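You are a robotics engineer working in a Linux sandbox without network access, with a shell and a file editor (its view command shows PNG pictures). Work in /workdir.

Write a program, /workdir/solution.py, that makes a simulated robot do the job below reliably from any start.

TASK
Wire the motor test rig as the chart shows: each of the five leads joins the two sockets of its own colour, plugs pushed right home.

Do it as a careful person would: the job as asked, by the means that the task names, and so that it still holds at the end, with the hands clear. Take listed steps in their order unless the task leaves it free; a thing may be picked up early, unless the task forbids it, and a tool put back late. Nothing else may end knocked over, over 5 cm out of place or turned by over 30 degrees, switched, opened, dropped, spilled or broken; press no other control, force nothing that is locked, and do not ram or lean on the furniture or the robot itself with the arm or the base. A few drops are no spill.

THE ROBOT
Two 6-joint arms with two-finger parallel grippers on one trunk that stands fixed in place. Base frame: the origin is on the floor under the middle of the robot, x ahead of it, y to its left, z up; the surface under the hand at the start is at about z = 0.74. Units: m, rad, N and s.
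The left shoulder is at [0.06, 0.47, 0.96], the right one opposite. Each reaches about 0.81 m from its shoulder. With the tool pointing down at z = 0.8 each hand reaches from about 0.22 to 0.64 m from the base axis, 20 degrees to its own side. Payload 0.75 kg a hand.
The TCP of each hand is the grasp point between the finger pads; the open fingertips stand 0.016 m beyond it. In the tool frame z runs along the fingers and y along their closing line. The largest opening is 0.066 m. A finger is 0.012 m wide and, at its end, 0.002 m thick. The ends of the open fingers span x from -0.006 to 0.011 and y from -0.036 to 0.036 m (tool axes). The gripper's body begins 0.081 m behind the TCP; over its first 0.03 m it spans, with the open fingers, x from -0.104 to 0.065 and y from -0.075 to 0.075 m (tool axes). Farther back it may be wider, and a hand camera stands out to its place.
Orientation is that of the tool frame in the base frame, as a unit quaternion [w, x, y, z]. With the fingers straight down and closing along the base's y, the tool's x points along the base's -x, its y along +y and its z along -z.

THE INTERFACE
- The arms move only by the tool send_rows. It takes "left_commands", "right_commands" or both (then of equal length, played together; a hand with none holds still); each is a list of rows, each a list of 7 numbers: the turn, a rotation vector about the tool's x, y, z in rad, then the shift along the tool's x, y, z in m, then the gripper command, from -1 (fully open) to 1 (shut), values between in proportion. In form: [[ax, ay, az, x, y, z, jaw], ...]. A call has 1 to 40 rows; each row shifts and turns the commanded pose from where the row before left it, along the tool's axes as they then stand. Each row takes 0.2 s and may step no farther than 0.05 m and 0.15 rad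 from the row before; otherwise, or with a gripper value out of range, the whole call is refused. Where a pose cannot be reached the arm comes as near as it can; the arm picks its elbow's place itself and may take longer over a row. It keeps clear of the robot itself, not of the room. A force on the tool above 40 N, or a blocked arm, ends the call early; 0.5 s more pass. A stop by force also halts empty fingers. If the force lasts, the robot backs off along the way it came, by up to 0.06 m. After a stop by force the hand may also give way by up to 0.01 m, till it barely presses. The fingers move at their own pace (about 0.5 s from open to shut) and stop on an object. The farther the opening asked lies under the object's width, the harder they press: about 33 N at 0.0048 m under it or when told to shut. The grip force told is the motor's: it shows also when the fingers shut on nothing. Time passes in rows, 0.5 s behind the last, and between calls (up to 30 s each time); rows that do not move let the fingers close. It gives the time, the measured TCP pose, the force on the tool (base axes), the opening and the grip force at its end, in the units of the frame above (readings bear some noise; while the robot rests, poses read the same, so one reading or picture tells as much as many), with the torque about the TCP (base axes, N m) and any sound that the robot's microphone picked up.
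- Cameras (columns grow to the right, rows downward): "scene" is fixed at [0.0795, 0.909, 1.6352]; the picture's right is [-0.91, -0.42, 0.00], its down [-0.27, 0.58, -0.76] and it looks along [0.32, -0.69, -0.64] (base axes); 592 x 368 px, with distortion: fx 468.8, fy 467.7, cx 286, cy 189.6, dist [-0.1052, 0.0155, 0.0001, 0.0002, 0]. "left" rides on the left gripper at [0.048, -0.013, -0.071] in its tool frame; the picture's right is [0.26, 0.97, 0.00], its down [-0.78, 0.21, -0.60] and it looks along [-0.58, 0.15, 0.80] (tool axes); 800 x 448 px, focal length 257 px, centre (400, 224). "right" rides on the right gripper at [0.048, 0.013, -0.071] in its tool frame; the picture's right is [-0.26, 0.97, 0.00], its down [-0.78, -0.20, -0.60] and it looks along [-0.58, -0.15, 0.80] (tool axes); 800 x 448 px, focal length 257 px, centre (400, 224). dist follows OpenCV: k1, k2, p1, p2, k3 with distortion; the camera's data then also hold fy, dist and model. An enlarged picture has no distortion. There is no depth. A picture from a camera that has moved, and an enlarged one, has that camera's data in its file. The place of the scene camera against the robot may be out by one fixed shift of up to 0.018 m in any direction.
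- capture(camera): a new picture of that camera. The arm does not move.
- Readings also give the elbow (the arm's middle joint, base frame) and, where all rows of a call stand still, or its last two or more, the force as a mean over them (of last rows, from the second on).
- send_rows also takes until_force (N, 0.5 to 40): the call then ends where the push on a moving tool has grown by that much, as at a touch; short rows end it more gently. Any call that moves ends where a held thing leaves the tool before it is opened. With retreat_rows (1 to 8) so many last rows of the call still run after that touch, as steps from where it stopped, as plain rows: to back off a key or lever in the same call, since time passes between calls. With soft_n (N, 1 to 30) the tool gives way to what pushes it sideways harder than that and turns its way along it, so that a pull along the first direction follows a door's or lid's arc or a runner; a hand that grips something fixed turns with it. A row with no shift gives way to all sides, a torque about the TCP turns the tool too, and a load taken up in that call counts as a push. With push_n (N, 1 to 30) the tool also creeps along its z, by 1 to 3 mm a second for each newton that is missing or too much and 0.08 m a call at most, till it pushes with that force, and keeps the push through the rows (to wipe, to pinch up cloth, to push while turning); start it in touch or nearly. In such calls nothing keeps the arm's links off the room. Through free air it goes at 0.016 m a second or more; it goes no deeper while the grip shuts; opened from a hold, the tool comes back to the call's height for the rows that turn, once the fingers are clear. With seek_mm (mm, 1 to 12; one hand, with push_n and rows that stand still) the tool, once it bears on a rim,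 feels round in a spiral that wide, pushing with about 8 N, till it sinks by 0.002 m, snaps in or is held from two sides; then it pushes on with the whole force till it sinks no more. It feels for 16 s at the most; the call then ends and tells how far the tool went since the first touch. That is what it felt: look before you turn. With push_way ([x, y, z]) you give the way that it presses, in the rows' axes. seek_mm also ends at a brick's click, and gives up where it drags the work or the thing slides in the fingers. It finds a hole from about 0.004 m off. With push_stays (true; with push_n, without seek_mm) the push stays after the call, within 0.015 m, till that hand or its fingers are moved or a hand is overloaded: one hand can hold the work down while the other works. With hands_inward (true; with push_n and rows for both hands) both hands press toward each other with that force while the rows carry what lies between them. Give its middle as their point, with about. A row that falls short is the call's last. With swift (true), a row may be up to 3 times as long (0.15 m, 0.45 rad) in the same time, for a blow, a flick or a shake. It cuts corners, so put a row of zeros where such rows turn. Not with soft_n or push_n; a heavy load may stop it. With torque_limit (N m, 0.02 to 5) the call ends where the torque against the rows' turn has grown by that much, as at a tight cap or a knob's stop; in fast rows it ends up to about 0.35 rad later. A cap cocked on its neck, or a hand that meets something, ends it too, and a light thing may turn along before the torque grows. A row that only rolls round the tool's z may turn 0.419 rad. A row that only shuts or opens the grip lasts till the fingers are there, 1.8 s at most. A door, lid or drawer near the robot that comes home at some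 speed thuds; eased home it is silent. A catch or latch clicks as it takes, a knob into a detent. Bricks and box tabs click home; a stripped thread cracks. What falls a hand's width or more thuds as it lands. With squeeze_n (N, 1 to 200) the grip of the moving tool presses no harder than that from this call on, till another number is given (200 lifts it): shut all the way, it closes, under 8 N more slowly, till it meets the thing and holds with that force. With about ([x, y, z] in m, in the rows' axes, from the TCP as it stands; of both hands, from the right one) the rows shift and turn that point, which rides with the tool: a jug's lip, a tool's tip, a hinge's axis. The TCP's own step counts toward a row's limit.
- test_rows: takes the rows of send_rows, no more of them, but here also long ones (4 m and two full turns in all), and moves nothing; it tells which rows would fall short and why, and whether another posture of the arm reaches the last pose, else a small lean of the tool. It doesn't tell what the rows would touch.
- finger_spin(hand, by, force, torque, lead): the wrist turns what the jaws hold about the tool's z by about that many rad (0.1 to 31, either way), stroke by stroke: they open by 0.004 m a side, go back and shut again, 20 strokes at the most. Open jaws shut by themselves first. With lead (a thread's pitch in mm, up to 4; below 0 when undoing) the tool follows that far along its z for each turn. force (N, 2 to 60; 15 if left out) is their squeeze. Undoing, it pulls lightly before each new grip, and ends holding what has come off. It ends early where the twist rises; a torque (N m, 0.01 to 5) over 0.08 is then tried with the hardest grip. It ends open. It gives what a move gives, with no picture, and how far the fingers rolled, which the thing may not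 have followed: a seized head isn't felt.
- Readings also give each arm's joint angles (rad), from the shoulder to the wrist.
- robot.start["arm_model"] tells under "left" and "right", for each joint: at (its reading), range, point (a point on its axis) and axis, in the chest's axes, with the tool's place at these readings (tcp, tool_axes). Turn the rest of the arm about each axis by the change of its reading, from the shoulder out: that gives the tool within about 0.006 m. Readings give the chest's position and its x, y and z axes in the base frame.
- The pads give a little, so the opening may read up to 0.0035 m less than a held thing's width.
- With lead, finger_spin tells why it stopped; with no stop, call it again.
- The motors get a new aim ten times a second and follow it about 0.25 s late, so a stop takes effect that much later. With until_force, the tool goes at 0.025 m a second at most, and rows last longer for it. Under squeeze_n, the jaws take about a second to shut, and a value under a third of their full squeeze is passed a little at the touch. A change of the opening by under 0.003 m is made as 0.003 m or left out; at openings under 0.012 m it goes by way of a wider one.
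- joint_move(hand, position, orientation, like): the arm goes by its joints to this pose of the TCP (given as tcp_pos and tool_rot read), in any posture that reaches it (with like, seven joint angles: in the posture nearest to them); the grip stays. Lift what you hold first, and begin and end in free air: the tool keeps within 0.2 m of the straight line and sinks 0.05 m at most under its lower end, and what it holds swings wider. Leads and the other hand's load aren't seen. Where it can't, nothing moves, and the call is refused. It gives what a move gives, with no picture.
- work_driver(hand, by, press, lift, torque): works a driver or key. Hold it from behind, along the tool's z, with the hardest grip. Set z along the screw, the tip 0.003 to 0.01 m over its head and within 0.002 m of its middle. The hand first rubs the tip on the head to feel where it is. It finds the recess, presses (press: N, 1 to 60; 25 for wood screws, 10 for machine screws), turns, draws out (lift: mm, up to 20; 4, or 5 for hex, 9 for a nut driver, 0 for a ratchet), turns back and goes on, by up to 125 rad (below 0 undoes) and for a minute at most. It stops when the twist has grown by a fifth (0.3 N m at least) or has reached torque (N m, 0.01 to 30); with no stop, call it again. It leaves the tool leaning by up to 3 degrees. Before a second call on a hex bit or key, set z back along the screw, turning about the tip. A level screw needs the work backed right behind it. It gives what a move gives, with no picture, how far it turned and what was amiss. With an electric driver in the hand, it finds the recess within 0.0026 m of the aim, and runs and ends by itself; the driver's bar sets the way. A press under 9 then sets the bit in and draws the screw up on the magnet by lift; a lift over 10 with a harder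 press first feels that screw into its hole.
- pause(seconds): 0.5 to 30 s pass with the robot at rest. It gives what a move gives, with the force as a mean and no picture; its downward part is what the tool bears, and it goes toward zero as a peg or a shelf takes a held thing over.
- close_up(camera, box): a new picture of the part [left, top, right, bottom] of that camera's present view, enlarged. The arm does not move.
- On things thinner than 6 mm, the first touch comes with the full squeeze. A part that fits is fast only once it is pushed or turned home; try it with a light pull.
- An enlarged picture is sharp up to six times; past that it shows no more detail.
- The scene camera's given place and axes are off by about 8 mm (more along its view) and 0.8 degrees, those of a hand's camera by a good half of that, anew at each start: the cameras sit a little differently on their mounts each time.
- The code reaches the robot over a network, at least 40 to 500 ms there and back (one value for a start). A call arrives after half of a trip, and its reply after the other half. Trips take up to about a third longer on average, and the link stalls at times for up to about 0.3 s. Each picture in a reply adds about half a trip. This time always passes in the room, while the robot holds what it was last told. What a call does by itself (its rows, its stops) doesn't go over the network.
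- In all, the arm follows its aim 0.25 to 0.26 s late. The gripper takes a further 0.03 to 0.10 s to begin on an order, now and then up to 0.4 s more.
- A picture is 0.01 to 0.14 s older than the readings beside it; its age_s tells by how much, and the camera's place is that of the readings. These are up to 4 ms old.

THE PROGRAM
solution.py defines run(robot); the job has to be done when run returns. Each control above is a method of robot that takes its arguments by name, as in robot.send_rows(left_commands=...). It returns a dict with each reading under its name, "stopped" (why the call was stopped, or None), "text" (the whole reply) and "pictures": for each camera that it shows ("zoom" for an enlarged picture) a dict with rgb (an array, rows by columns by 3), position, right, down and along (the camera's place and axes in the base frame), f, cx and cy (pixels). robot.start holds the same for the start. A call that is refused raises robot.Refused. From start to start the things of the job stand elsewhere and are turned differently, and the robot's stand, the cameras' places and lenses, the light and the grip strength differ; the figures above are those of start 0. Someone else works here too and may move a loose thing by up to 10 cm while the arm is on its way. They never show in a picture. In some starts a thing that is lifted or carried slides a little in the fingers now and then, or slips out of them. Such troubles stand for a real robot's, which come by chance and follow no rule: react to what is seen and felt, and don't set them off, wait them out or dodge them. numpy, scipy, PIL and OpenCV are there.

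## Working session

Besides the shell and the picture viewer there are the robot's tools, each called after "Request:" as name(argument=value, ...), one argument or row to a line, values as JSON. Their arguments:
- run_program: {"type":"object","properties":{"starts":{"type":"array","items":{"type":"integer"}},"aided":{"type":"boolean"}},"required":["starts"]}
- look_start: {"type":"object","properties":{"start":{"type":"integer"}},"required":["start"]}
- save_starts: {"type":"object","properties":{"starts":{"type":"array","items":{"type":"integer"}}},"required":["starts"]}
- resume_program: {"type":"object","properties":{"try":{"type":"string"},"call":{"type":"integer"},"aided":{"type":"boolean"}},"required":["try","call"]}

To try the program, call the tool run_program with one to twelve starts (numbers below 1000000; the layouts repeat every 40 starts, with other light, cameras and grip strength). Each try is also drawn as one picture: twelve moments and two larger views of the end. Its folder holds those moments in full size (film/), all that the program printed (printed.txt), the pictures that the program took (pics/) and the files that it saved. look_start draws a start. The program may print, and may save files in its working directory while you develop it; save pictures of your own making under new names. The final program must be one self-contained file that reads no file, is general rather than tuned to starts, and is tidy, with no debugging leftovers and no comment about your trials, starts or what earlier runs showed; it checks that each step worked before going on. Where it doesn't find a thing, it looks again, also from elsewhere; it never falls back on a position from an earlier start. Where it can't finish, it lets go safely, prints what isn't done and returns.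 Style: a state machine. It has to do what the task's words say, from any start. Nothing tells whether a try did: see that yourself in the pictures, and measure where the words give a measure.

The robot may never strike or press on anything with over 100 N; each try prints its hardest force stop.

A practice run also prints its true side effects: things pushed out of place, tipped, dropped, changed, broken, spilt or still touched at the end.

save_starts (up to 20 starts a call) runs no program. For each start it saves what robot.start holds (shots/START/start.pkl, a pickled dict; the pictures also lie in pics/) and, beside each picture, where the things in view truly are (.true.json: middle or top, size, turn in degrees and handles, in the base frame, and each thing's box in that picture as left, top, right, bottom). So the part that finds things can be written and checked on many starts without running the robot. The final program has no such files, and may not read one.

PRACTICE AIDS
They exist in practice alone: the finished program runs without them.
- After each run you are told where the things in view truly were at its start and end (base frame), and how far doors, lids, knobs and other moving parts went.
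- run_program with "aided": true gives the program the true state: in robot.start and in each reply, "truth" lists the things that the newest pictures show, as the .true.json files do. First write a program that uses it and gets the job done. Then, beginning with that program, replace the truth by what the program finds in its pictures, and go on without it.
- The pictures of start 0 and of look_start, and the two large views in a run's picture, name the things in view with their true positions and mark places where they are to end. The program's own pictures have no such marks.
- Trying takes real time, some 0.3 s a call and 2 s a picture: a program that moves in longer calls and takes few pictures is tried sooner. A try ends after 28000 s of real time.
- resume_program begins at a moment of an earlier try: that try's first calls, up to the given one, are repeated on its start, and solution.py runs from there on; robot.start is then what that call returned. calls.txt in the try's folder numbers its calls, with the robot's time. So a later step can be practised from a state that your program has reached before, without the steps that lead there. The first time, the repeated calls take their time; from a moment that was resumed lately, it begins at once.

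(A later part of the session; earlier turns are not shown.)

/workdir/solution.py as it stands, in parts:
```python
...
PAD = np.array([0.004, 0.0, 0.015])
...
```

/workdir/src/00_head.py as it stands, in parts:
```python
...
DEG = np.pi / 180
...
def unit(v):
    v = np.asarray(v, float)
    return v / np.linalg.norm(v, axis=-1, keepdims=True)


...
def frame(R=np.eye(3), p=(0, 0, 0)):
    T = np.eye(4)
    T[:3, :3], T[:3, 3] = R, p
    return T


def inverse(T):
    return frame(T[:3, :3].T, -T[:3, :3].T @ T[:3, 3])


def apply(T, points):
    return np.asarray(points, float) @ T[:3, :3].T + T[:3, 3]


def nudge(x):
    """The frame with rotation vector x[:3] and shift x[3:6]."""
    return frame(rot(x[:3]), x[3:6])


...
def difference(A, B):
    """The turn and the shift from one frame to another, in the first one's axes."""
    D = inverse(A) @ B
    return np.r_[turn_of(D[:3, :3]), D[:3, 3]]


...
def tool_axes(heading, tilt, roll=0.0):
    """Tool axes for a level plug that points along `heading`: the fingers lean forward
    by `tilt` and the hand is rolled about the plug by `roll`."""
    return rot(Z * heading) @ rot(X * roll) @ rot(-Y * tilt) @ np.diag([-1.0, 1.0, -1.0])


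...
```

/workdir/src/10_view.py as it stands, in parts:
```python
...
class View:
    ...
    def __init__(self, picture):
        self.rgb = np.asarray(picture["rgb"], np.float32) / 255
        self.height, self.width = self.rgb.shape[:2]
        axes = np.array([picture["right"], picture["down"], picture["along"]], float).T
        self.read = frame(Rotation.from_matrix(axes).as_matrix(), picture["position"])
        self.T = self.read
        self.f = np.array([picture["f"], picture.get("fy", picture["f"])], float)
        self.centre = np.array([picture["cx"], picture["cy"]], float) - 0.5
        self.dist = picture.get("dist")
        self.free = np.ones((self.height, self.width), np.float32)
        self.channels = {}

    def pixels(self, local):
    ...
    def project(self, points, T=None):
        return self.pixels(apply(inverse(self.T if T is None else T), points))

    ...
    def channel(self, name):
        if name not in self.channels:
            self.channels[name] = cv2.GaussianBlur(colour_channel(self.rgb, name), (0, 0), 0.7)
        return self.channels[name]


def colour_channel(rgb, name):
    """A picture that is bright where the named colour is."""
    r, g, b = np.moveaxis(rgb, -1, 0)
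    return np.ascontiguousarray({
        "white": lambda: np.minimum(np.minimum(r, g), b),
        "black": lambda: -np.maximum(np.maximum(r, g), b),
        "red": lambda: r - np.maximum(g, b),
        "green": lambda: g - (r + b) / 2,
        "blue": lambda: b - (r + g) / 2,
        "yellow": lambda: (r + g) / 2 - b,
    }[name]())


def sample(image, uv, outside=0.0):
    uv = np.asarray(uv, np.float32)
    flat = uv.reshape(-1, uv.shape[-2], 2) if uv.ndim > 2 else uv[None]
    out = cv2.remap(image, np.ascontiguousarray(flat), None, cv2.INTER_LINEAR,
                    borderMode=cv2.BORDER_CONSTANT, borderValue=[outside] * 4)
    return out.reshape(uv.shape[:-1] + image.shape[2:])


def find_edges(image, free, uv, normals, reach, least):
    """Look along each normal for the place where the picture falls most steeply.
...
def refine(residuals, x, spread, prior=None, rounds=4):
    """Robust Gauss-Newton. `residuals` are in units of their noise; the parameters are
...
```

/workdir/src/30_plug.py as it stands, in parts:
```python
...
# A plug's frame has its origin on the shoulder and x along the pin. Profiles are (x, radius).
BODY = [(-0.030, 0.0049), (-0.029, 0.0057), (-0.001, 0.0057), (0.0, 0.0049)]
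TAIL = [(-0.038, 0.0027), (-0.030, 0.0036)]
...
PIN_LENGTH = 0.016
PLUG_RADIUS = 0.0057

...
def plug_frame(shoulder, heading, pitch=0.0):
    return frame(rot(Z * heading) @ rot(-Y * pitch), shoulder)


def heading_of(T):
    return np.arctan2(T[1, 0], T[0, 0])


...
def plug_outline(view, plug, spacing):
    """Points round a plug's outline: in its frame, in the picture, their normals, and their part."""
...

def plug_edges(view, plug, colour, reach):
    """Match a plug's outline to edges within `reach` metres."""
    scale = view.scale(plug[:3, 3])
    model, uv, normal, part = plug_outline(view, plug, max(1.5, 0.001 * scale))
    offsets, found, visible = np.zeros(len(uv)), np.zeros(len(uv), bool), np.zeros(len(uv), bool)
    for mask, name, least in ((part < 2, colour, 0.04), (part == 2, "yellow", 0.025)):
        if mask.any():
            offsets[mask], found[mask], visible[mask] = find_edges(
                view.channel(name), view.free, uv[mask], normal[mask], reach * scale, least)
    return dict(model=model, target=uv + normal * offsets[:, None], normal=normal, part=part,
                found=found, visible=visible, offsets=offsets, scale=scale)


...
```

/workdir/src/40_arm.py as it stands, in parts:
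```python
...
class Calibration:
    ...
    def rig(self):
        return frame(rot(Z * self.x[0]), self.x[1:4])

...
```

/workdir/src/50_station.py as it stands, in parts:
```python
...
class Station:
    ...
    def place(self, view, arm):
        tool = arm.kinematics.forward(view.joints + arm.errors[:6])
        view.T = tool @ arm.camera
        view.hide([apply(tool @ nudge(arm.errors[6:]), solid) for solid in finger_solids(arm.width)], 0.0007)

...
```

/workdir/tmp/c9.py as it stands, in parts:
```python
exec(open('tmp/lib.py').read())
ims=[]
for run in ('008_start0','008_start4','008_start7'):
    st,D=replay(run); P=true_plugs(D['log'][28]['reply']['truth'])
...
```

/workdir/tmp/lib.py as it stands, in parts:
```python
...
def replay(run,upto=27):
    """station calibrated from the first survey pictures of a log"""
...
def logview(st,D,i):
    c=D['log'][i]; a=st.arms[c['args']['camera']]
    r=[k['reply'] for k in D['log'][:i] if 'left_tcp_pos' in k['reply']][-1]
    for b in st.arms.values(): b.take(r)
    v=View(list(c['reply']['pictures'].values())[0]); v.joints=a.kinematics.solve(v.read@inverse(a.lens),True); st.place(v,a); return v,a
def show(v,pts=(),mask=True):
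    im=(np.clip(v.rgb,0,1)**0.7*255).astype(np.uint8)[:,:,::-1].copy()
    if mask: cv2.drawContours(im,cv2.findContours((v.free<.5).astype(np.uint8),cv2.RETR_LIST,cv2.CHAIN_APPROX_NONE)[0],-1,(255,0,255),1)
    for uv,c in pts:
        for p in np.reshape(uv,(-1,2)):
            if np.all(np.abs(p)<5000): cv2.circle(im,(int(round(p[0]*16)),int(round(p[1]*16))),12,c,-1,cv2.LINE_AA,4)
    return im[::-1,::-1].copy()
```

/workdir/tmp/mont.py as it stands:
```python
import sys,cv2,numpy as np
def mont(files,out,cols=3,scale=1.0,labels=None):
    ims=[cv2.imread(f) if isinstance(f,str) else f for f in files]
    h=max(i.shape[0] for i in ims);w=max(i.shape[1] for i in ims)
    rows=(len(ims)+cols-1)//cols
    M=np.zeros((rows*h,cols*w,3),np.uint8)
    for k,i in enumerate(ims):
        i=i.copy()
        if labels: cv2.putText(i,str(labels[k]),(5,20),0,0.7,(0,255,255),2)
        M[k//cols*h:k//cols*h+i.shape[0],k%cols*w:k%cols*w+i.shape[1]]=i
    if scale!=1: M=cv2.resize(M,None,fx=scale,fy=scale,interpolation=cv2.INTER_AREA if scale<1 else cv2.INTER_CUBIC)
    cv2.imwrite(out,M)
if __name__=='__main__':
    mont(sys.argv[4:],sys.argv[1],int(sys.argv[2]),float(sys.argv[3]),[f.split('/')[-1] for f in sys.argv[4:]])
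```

View /workdir/tmp/o.png

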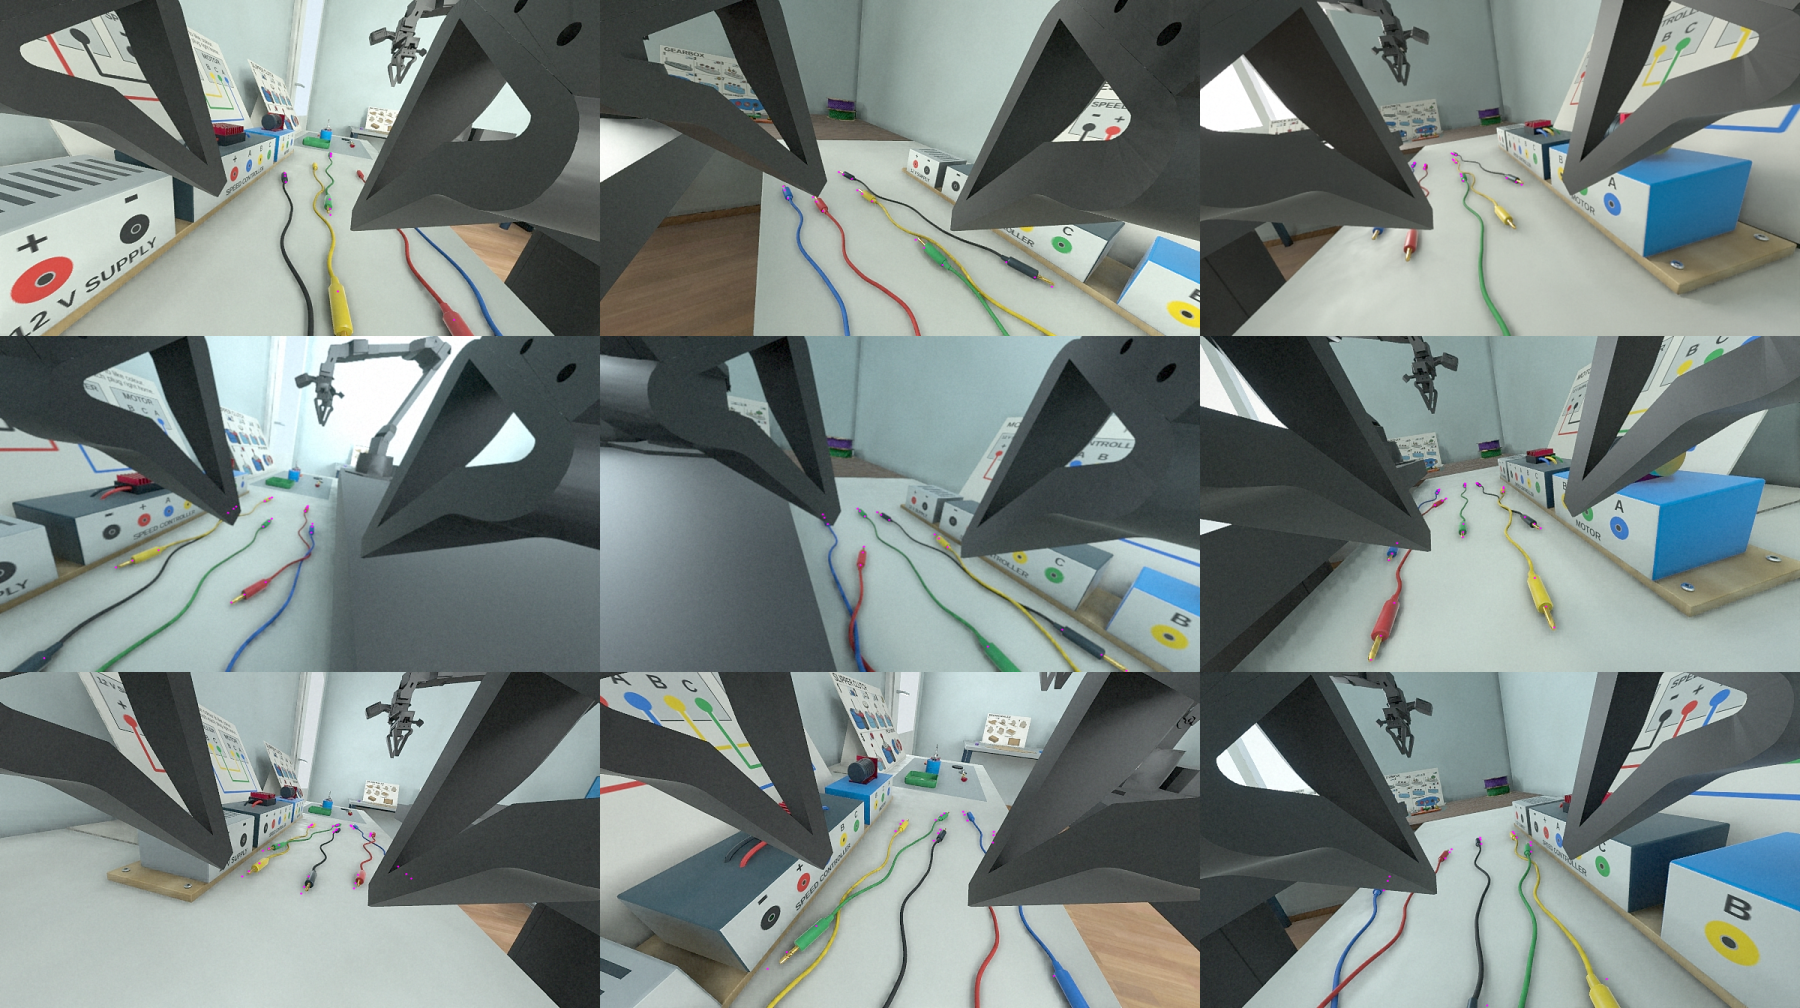

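```bash
cd /workdir && python3 - <<'E'
s=open('/workdir/src/10_view.py').read()
s=s.replace('''            self.channels[name] = cv2.GaussianBlur(colour_channel(self.rgb, name), (0, 0), 0.7)
        return self.channels[name]
''','''            self.channels[name] = cv2.GaussianBlur(colour_channel(self.rgb, name), (0, 0), 0.7)
        return self.channels[name]

    def likeness(self, colour):
        """1 where the picture has a lead's colour, -1 where it hasn't, 0 where it is hidden."""
        if not self.likenesses:
            seen = self.rgb[::4, ::4][self.free[::4, ::4] > 0] if self.free[::4, ::4].any() else self.rgb[0]
            white = np.median(seen[seen.min(1) >= np.percentile(seen.min(1), 70)], axis=0)
            r, g, b = cv2.split(cv2.GaussianBlur(self.rgb, (0, 0), 0.6) / np.maximum(white, 0.05))
            top = np.maximum(np.maximum(r, g), b) + 0.1
            levels = {"red": (r - np.maximum(g, b)) / top / 0.24, "green": (g - np.maximum(r, b)) / top / 0.15,
                      "blue": (b - np.maximum(r, g)) / top / 0.2, "yellow": (np.minimum(r, g) - b) / top / 0.28}
            levels["black"] = np.minimum((1 - top) / 0.45, 2.2 - np.max(list(levels.values()), axis=0))
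            levels["gold"] = levels["yellow"] * 2.5
            self.likenesses = {name: np.clip(2.5 * (level - 1), -1, 1) for name, level in levels.items()}
        return self.likenesses[colour] * self.free
''').replace("        self.channels = {}\n","        self.channels, self.likenesses = {}, {}\n")
open('/workdir/src/10_view.py','w').write(s)
s=open('/workdir/src/30_plug.py').read()
s=s.replace("BODY = [(-0.030, 0.0049), (-0.029, 0.0057), (-0.001, 0.0057), (0.0, 0.0049)]","BODY = [(-0.030, 0.0047), (-0.029, 0.0055), (-0.001, 0.0055), (0.0, 0.0047)]").replace("PLUG_RADIUS = 0.0057","PLUG_RADIUS = 0.0055")
s=s[:s.index('def plug_edges')]+'''def fit_plug(view, colour, guess, spread, reaches):
    """Lay a plug's outline on the edges of a picture. `spread` tells how far it may turn and shift
    from the guess. Gives its frame and the share of the visible outline that was found."""
    x, scale = np.zeros(6), view.scale(guess[:3, 3])
    for reach in reaches:
        pixels = max(2.0, reach * scale)
        model, uv, normal, part = plug_outline(view, guess @ nudge(x), max(1.5, 0.001 * scale))
        edges = np.array([find_edges(view.channel(colour), view.free, uv, normal, pixels, 0.04),
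                          find_edges(view.channel("yellow"), view.free, uv, normal, pixels, 0.025)])
        offsets, found, visible = np.where(part < 2, *edges)
        found, target = found > 0, uv + normal * offsets[:, None]
        if found.sum() < 12:
            return guess, 0.0
        x, _ = refine(lambda x: ((view.project(apply(guess @ nudge(x), model)) - target) * normal).sum(1)[found]
                      / (0.4 * pixels), x, spread, rounds=3)
    return guess @ nudge(x), (found & (abs(offsets) < 0.6 * pixels)).sum() / max(visible.sum(), 12)


def stencil(*patches):
    """Points beside a plug's axis, as rows of (along, across, weight)."""
    return np.array([(x / 1000, y / 1000, weight / len(xs) / len(ys))
                     for xs, ys, weight in patches for x in xs for y in ys])


COLOUR_STENCIL = stencil((range(-28, 0, 4), (-3.5, 0, 3.5), 0.36), ((-33, -36, -40, -44), (0,), 0.08),
                         (range(-28, 0, 4), (-8.5, 8.5), -0.22), ((-38, -42), (-5.5, 5.5), -0.06),
                         ((8, 12), (-4.5, 4.5), -0.08), ((22, 26), (0,), -0.04))
GOLD_STENCIL = stencil(((8, 10, 12, 14), (0,), 0.1), ((10, 14), (-4.5, 4.5), -0.06))


def plug_merits(view, colour, shoulders, axes):
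    """How much the picture looks like a plug at each of these places; 1 at best."""
    across = unit(np.cross(axes, shoulders - view.T[:3, 3]))
    merits = 0
    for name, (x, y, weight) in ((colour, COLOUR_STENCIL.T), ("gold", GOLD_STENCIL.T)):
        points = shoulders[:, None] + x[:, None] * axes[:, None] + y[:, None] * across[:, None]
        merits = merits + sample(view.likeness(name), view.project(points)) @ weight
    return merits


def bench_map(view, colour, height, xs, ys):
    """A colour's likeness on a level plane, with rows along `xs` and columns along `ys`."""
    points = np.stack(np.broadcast_arrays(xs[:, None], ys, height), -1)
    local = apply(inverse(view.T), points)
    return sample(view.likeness(colour), view.pixels(local)) * (local[..., 2] > 0.02)


def lying_plugs(view, colour, height, area):
    """The plugs of a colour that lie on the bench within an area (x0, x1, y0, y1), as (frame, merit)."""
    xs, ys = np.arange(area[0], area[1], 0.0015), np.arange(area[2], area[3], 0.0015)
    flat = bench_map(view, colour, height, xs, ys)
    core, around = cv2.GaussianBlur(flat, (0, 0), 2.0), cv2.GaussianBlur(flat, (0, 0), 7.0)
    stout = np.where(core > 0.35, core - around, 0)
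    peaks = np.argwhere((stout > 0.55) & (stout == ndimage.maximum_filter(stout, 11)))
    heading, along, across = (grid.ravel() for grid in np.meshgrid(
        np.arange(0, 360, 10) * DEG, np.arange(0.003, 0.028, 0.003), (-0.0015, 0, 0.0015)))
    axes = np.stack([np.cos(heading), np.sin(heading), 0 * heading], 1)
    found = []
    for i, j in sorted(peaks, key=lambda peak: -stout[tuple(peak)])[:12]:
        shoulders = [xs[i], ys[j], height] + along[:, None] * axes + across[:, None] * np.cross(Z, axes)
        merits = plug_merits(view, colour, shoulders, axes)
        k = merits.argmax()
        if merits[k] > 0.5:
            plug, share = fit_plug(view, colour, plug_frame(shoulders[k], heading[k]),
                                   [1e-3, 0.02, 0.15, 0.004, 0.004, 0.0005], (0.003, 0.0015, 0.001))
            found.append((plug, (plug_merits(view, colour, plug[None, :3, 3], plug[None, :3, 0])[0] + share) / 2))
    return distinct(found)


def middle_of(plug):
    return apply(plug, [-0.015, 0, 0])


def distinct(found):
    """Keep the best of the findings (frame, merit) that lie at one place."""
    kept = []
    for plug, merit in sorted(found, key=lambda finding: -finding[1]):
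        if all(np.linalg.norm(middle_of(plug) - middle_of(other)) > 0.014 for other, _ in kept):
            kept.append((plug, merit))
    return kept


def held_plug(view, colour, tool, guess):
    """Where a plug sits between the fingers: its frame in the tool's, and how well it fits."""
    pitch, along, up = (grid.ravel() for grid in np.meshgrid(
        np.arange(-60, 61, 4) * DEG, np.arange(-0.015, 0.0151, 0.001), np.arange(-0.003, 0.0031, 0.003)))
    grip = apply(inverse(guess), PAD)[0]
    axes = np.stack([np.cos(pitch), 0 * pitch, np.sin(pitch)], 1)
    shoulders = grip * X + up[:, None] * Z + (along - grip)[:, None] * axes
    start = tool @ guess
    merits = plug_merits(view, colour, apply(start, shoulders), axes @ start[:3, :3].T)
    k = (merits - 0.1 * abs(pitch) - 4 * abs(along) - 15 * abs(up)).argmax()
    plug, share = fit_plug(view, colour, start @ plug_frame(shoulders[k], 0, pitch[k]),
                           [1e-3, 0.1, 0.02, 0.004, 0.0007, 0.002], (0.003, 0.0015, 0.0008, 0.0005))
    return inverse(tool) @ plug, share, merits[k]
'''
open('/workdir/src/30_plug.py','w').write(s)
E
cat > tmp/c10.py <<'E'
exec(open('tmp/lib.py').read())
ims=[]
for run,k0,ks in (('008_start0',47,(47,56,71,85)),('008_start4',45,(45,54,56,80)),('008_start7',47,(47,56,58,66))):
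    st,D=replay(run); colour='black' if '4' in run else 'green'
    v,a=logview(st,D,31); hgt=st.rig[2,3]-0.0372+PLUG_RADIUS; t=time.time()
    f=lying_plugs(v,colour,hgt,(0.15,0.6,-0.5,0.5)); print(run,[(p[:3,3],heading_of(p)/DEG,m) for p,m in f],time.time()-t); P=f[0][0]
    ims.append(show(v,[(plug_outline(v,P,4)[1],(0,255,255))]))
    v,a=logview(st,D,k0); tool=v.T@inverse(a.camera); G0=inverse(tool)@P
    R=tool_axes(0,25*DEG).T; G0=frame(R,G0[:3,3]*[1,0,1]); print(G0[:3,3],(inverse(tool)@P)[:3,3])
    for i in ks:
        v,a=logview(st,D,i); tool=v.T@inverse(a.camera); t=time.time()
        G,sh,m=held_plug(v,colour,tool,G0); d=difference(G0,G); print('  ',i,np.round(d[:3]/DEG,1),np.round(d[3:]*1000,2),'%.2f %.2f'%(sh,m),'tip',np.round(apply(inverse(st.rig)@tool@G,[.016,0,0])*1000,1),'%.2fs'%(time.time()-t))
        if i!=ks[2]: ims.append(show(v,[(plug_outline(v,tool@G,4)[1],(0,255,255))]))
mont([i[40:420,150:650] if k%4 else cv2.resize(i,(500,280)) for k,i in enumerate(ims)],'tmp/o.png',4,1)
E
python3 tmp/c10.py
```

```text
008_start0 [(array([ 0.4434, -0.284 ,  0.7485]), np.float64(-87.11476838932519), np.float64(0.9273949579831933))] 0.059955596923828125
[-0.0025  0.      0.0161] [-0.0025  0.0059  0.0161]
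   47 [ 0.   1.7 -1. ] [ 0.86 -0.27  0.26] 0.82 0.77 tip [-110.6 -365.7  -31.2] 0.03s
   56 [ 0.   1.5 -0.7] [ 1.04 -0.23  0.18] 0.90 0.75 tip [  -6.  -212.7   -1.9] 0.03s
   71 [-0.   3.9 -0.4] [-2.91 -0.1   0.18] 0.88 0.65 tip [  -1.6 -208.5    3.7] 0.03s
   85 [ 0.1 36.7  0.3] [  0.21   0.14 -10.21] 0.43 0.53 tip [  -8.6 -209.2  -18.8] 0.03s
008_start4 [(array([0.3677, 0.2772, 0.7458]), np.float64(96.5009387084702), np.float64(0.9068660105067845))] 0.03976917266845703
[-0.0042 -0.      0.018 ] [-0.0042 -0.0002  0.018 ]
   45 [-0.  -1.6  0.8] [ 0.77  0.77 -0.31] 0.76 0.69 tip [-80.7 229.4 -32.6] 0.04s
   54 [ 0.  -0.6  0.9] [-0.44  0.46  0.5 ] 0.85 0.69 tip [-3.8 85.7 -1.3] 0.04s
   56 [-0.  -6.2  0.4] [-0.62  0.32  2.03] 0.63 0.47 tip [ 8.2 80.9  1. ] 0.03s
   80 [-0.  -5.1  0.1] [-0.75  0.32  1.51] 0.80 0.63 tip [-8.4 82.4  2.6] 0.03s
008_start7 [(array([ 0.4004, -0.3451,  0.7476]), np.float64(-111.98514134988137), np.float64(0.976))] 0.05021405220031738
[-0.0146 -0.      0.024 ] [-0.0146 -0.0097  0.024 ]
   47 [-0.  -1.1  0.3] [-1.44 -0.18  0.73] 0.75 0.72 tip [-130.8 -273.2  -31.2] 0.03s
   56 [-0.  -1.2 -1.1] [-1.43 -0.78  0.65] 0.81 0.55 tip [  0.  -81.7   0.9] 0.03s
   58 [ -0.  -12.6   0.3] [-6.87  0.18  5.9 ] 0.42 0.52 tip [ 13.9 -80.8   8.3] 0.03s
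   66 [ 0.  -1.6  0.1] [-6.37 -0.23  0.65] 0.86 0.61 tip [ -5.7 -80.3   1.2] 0.03s
```

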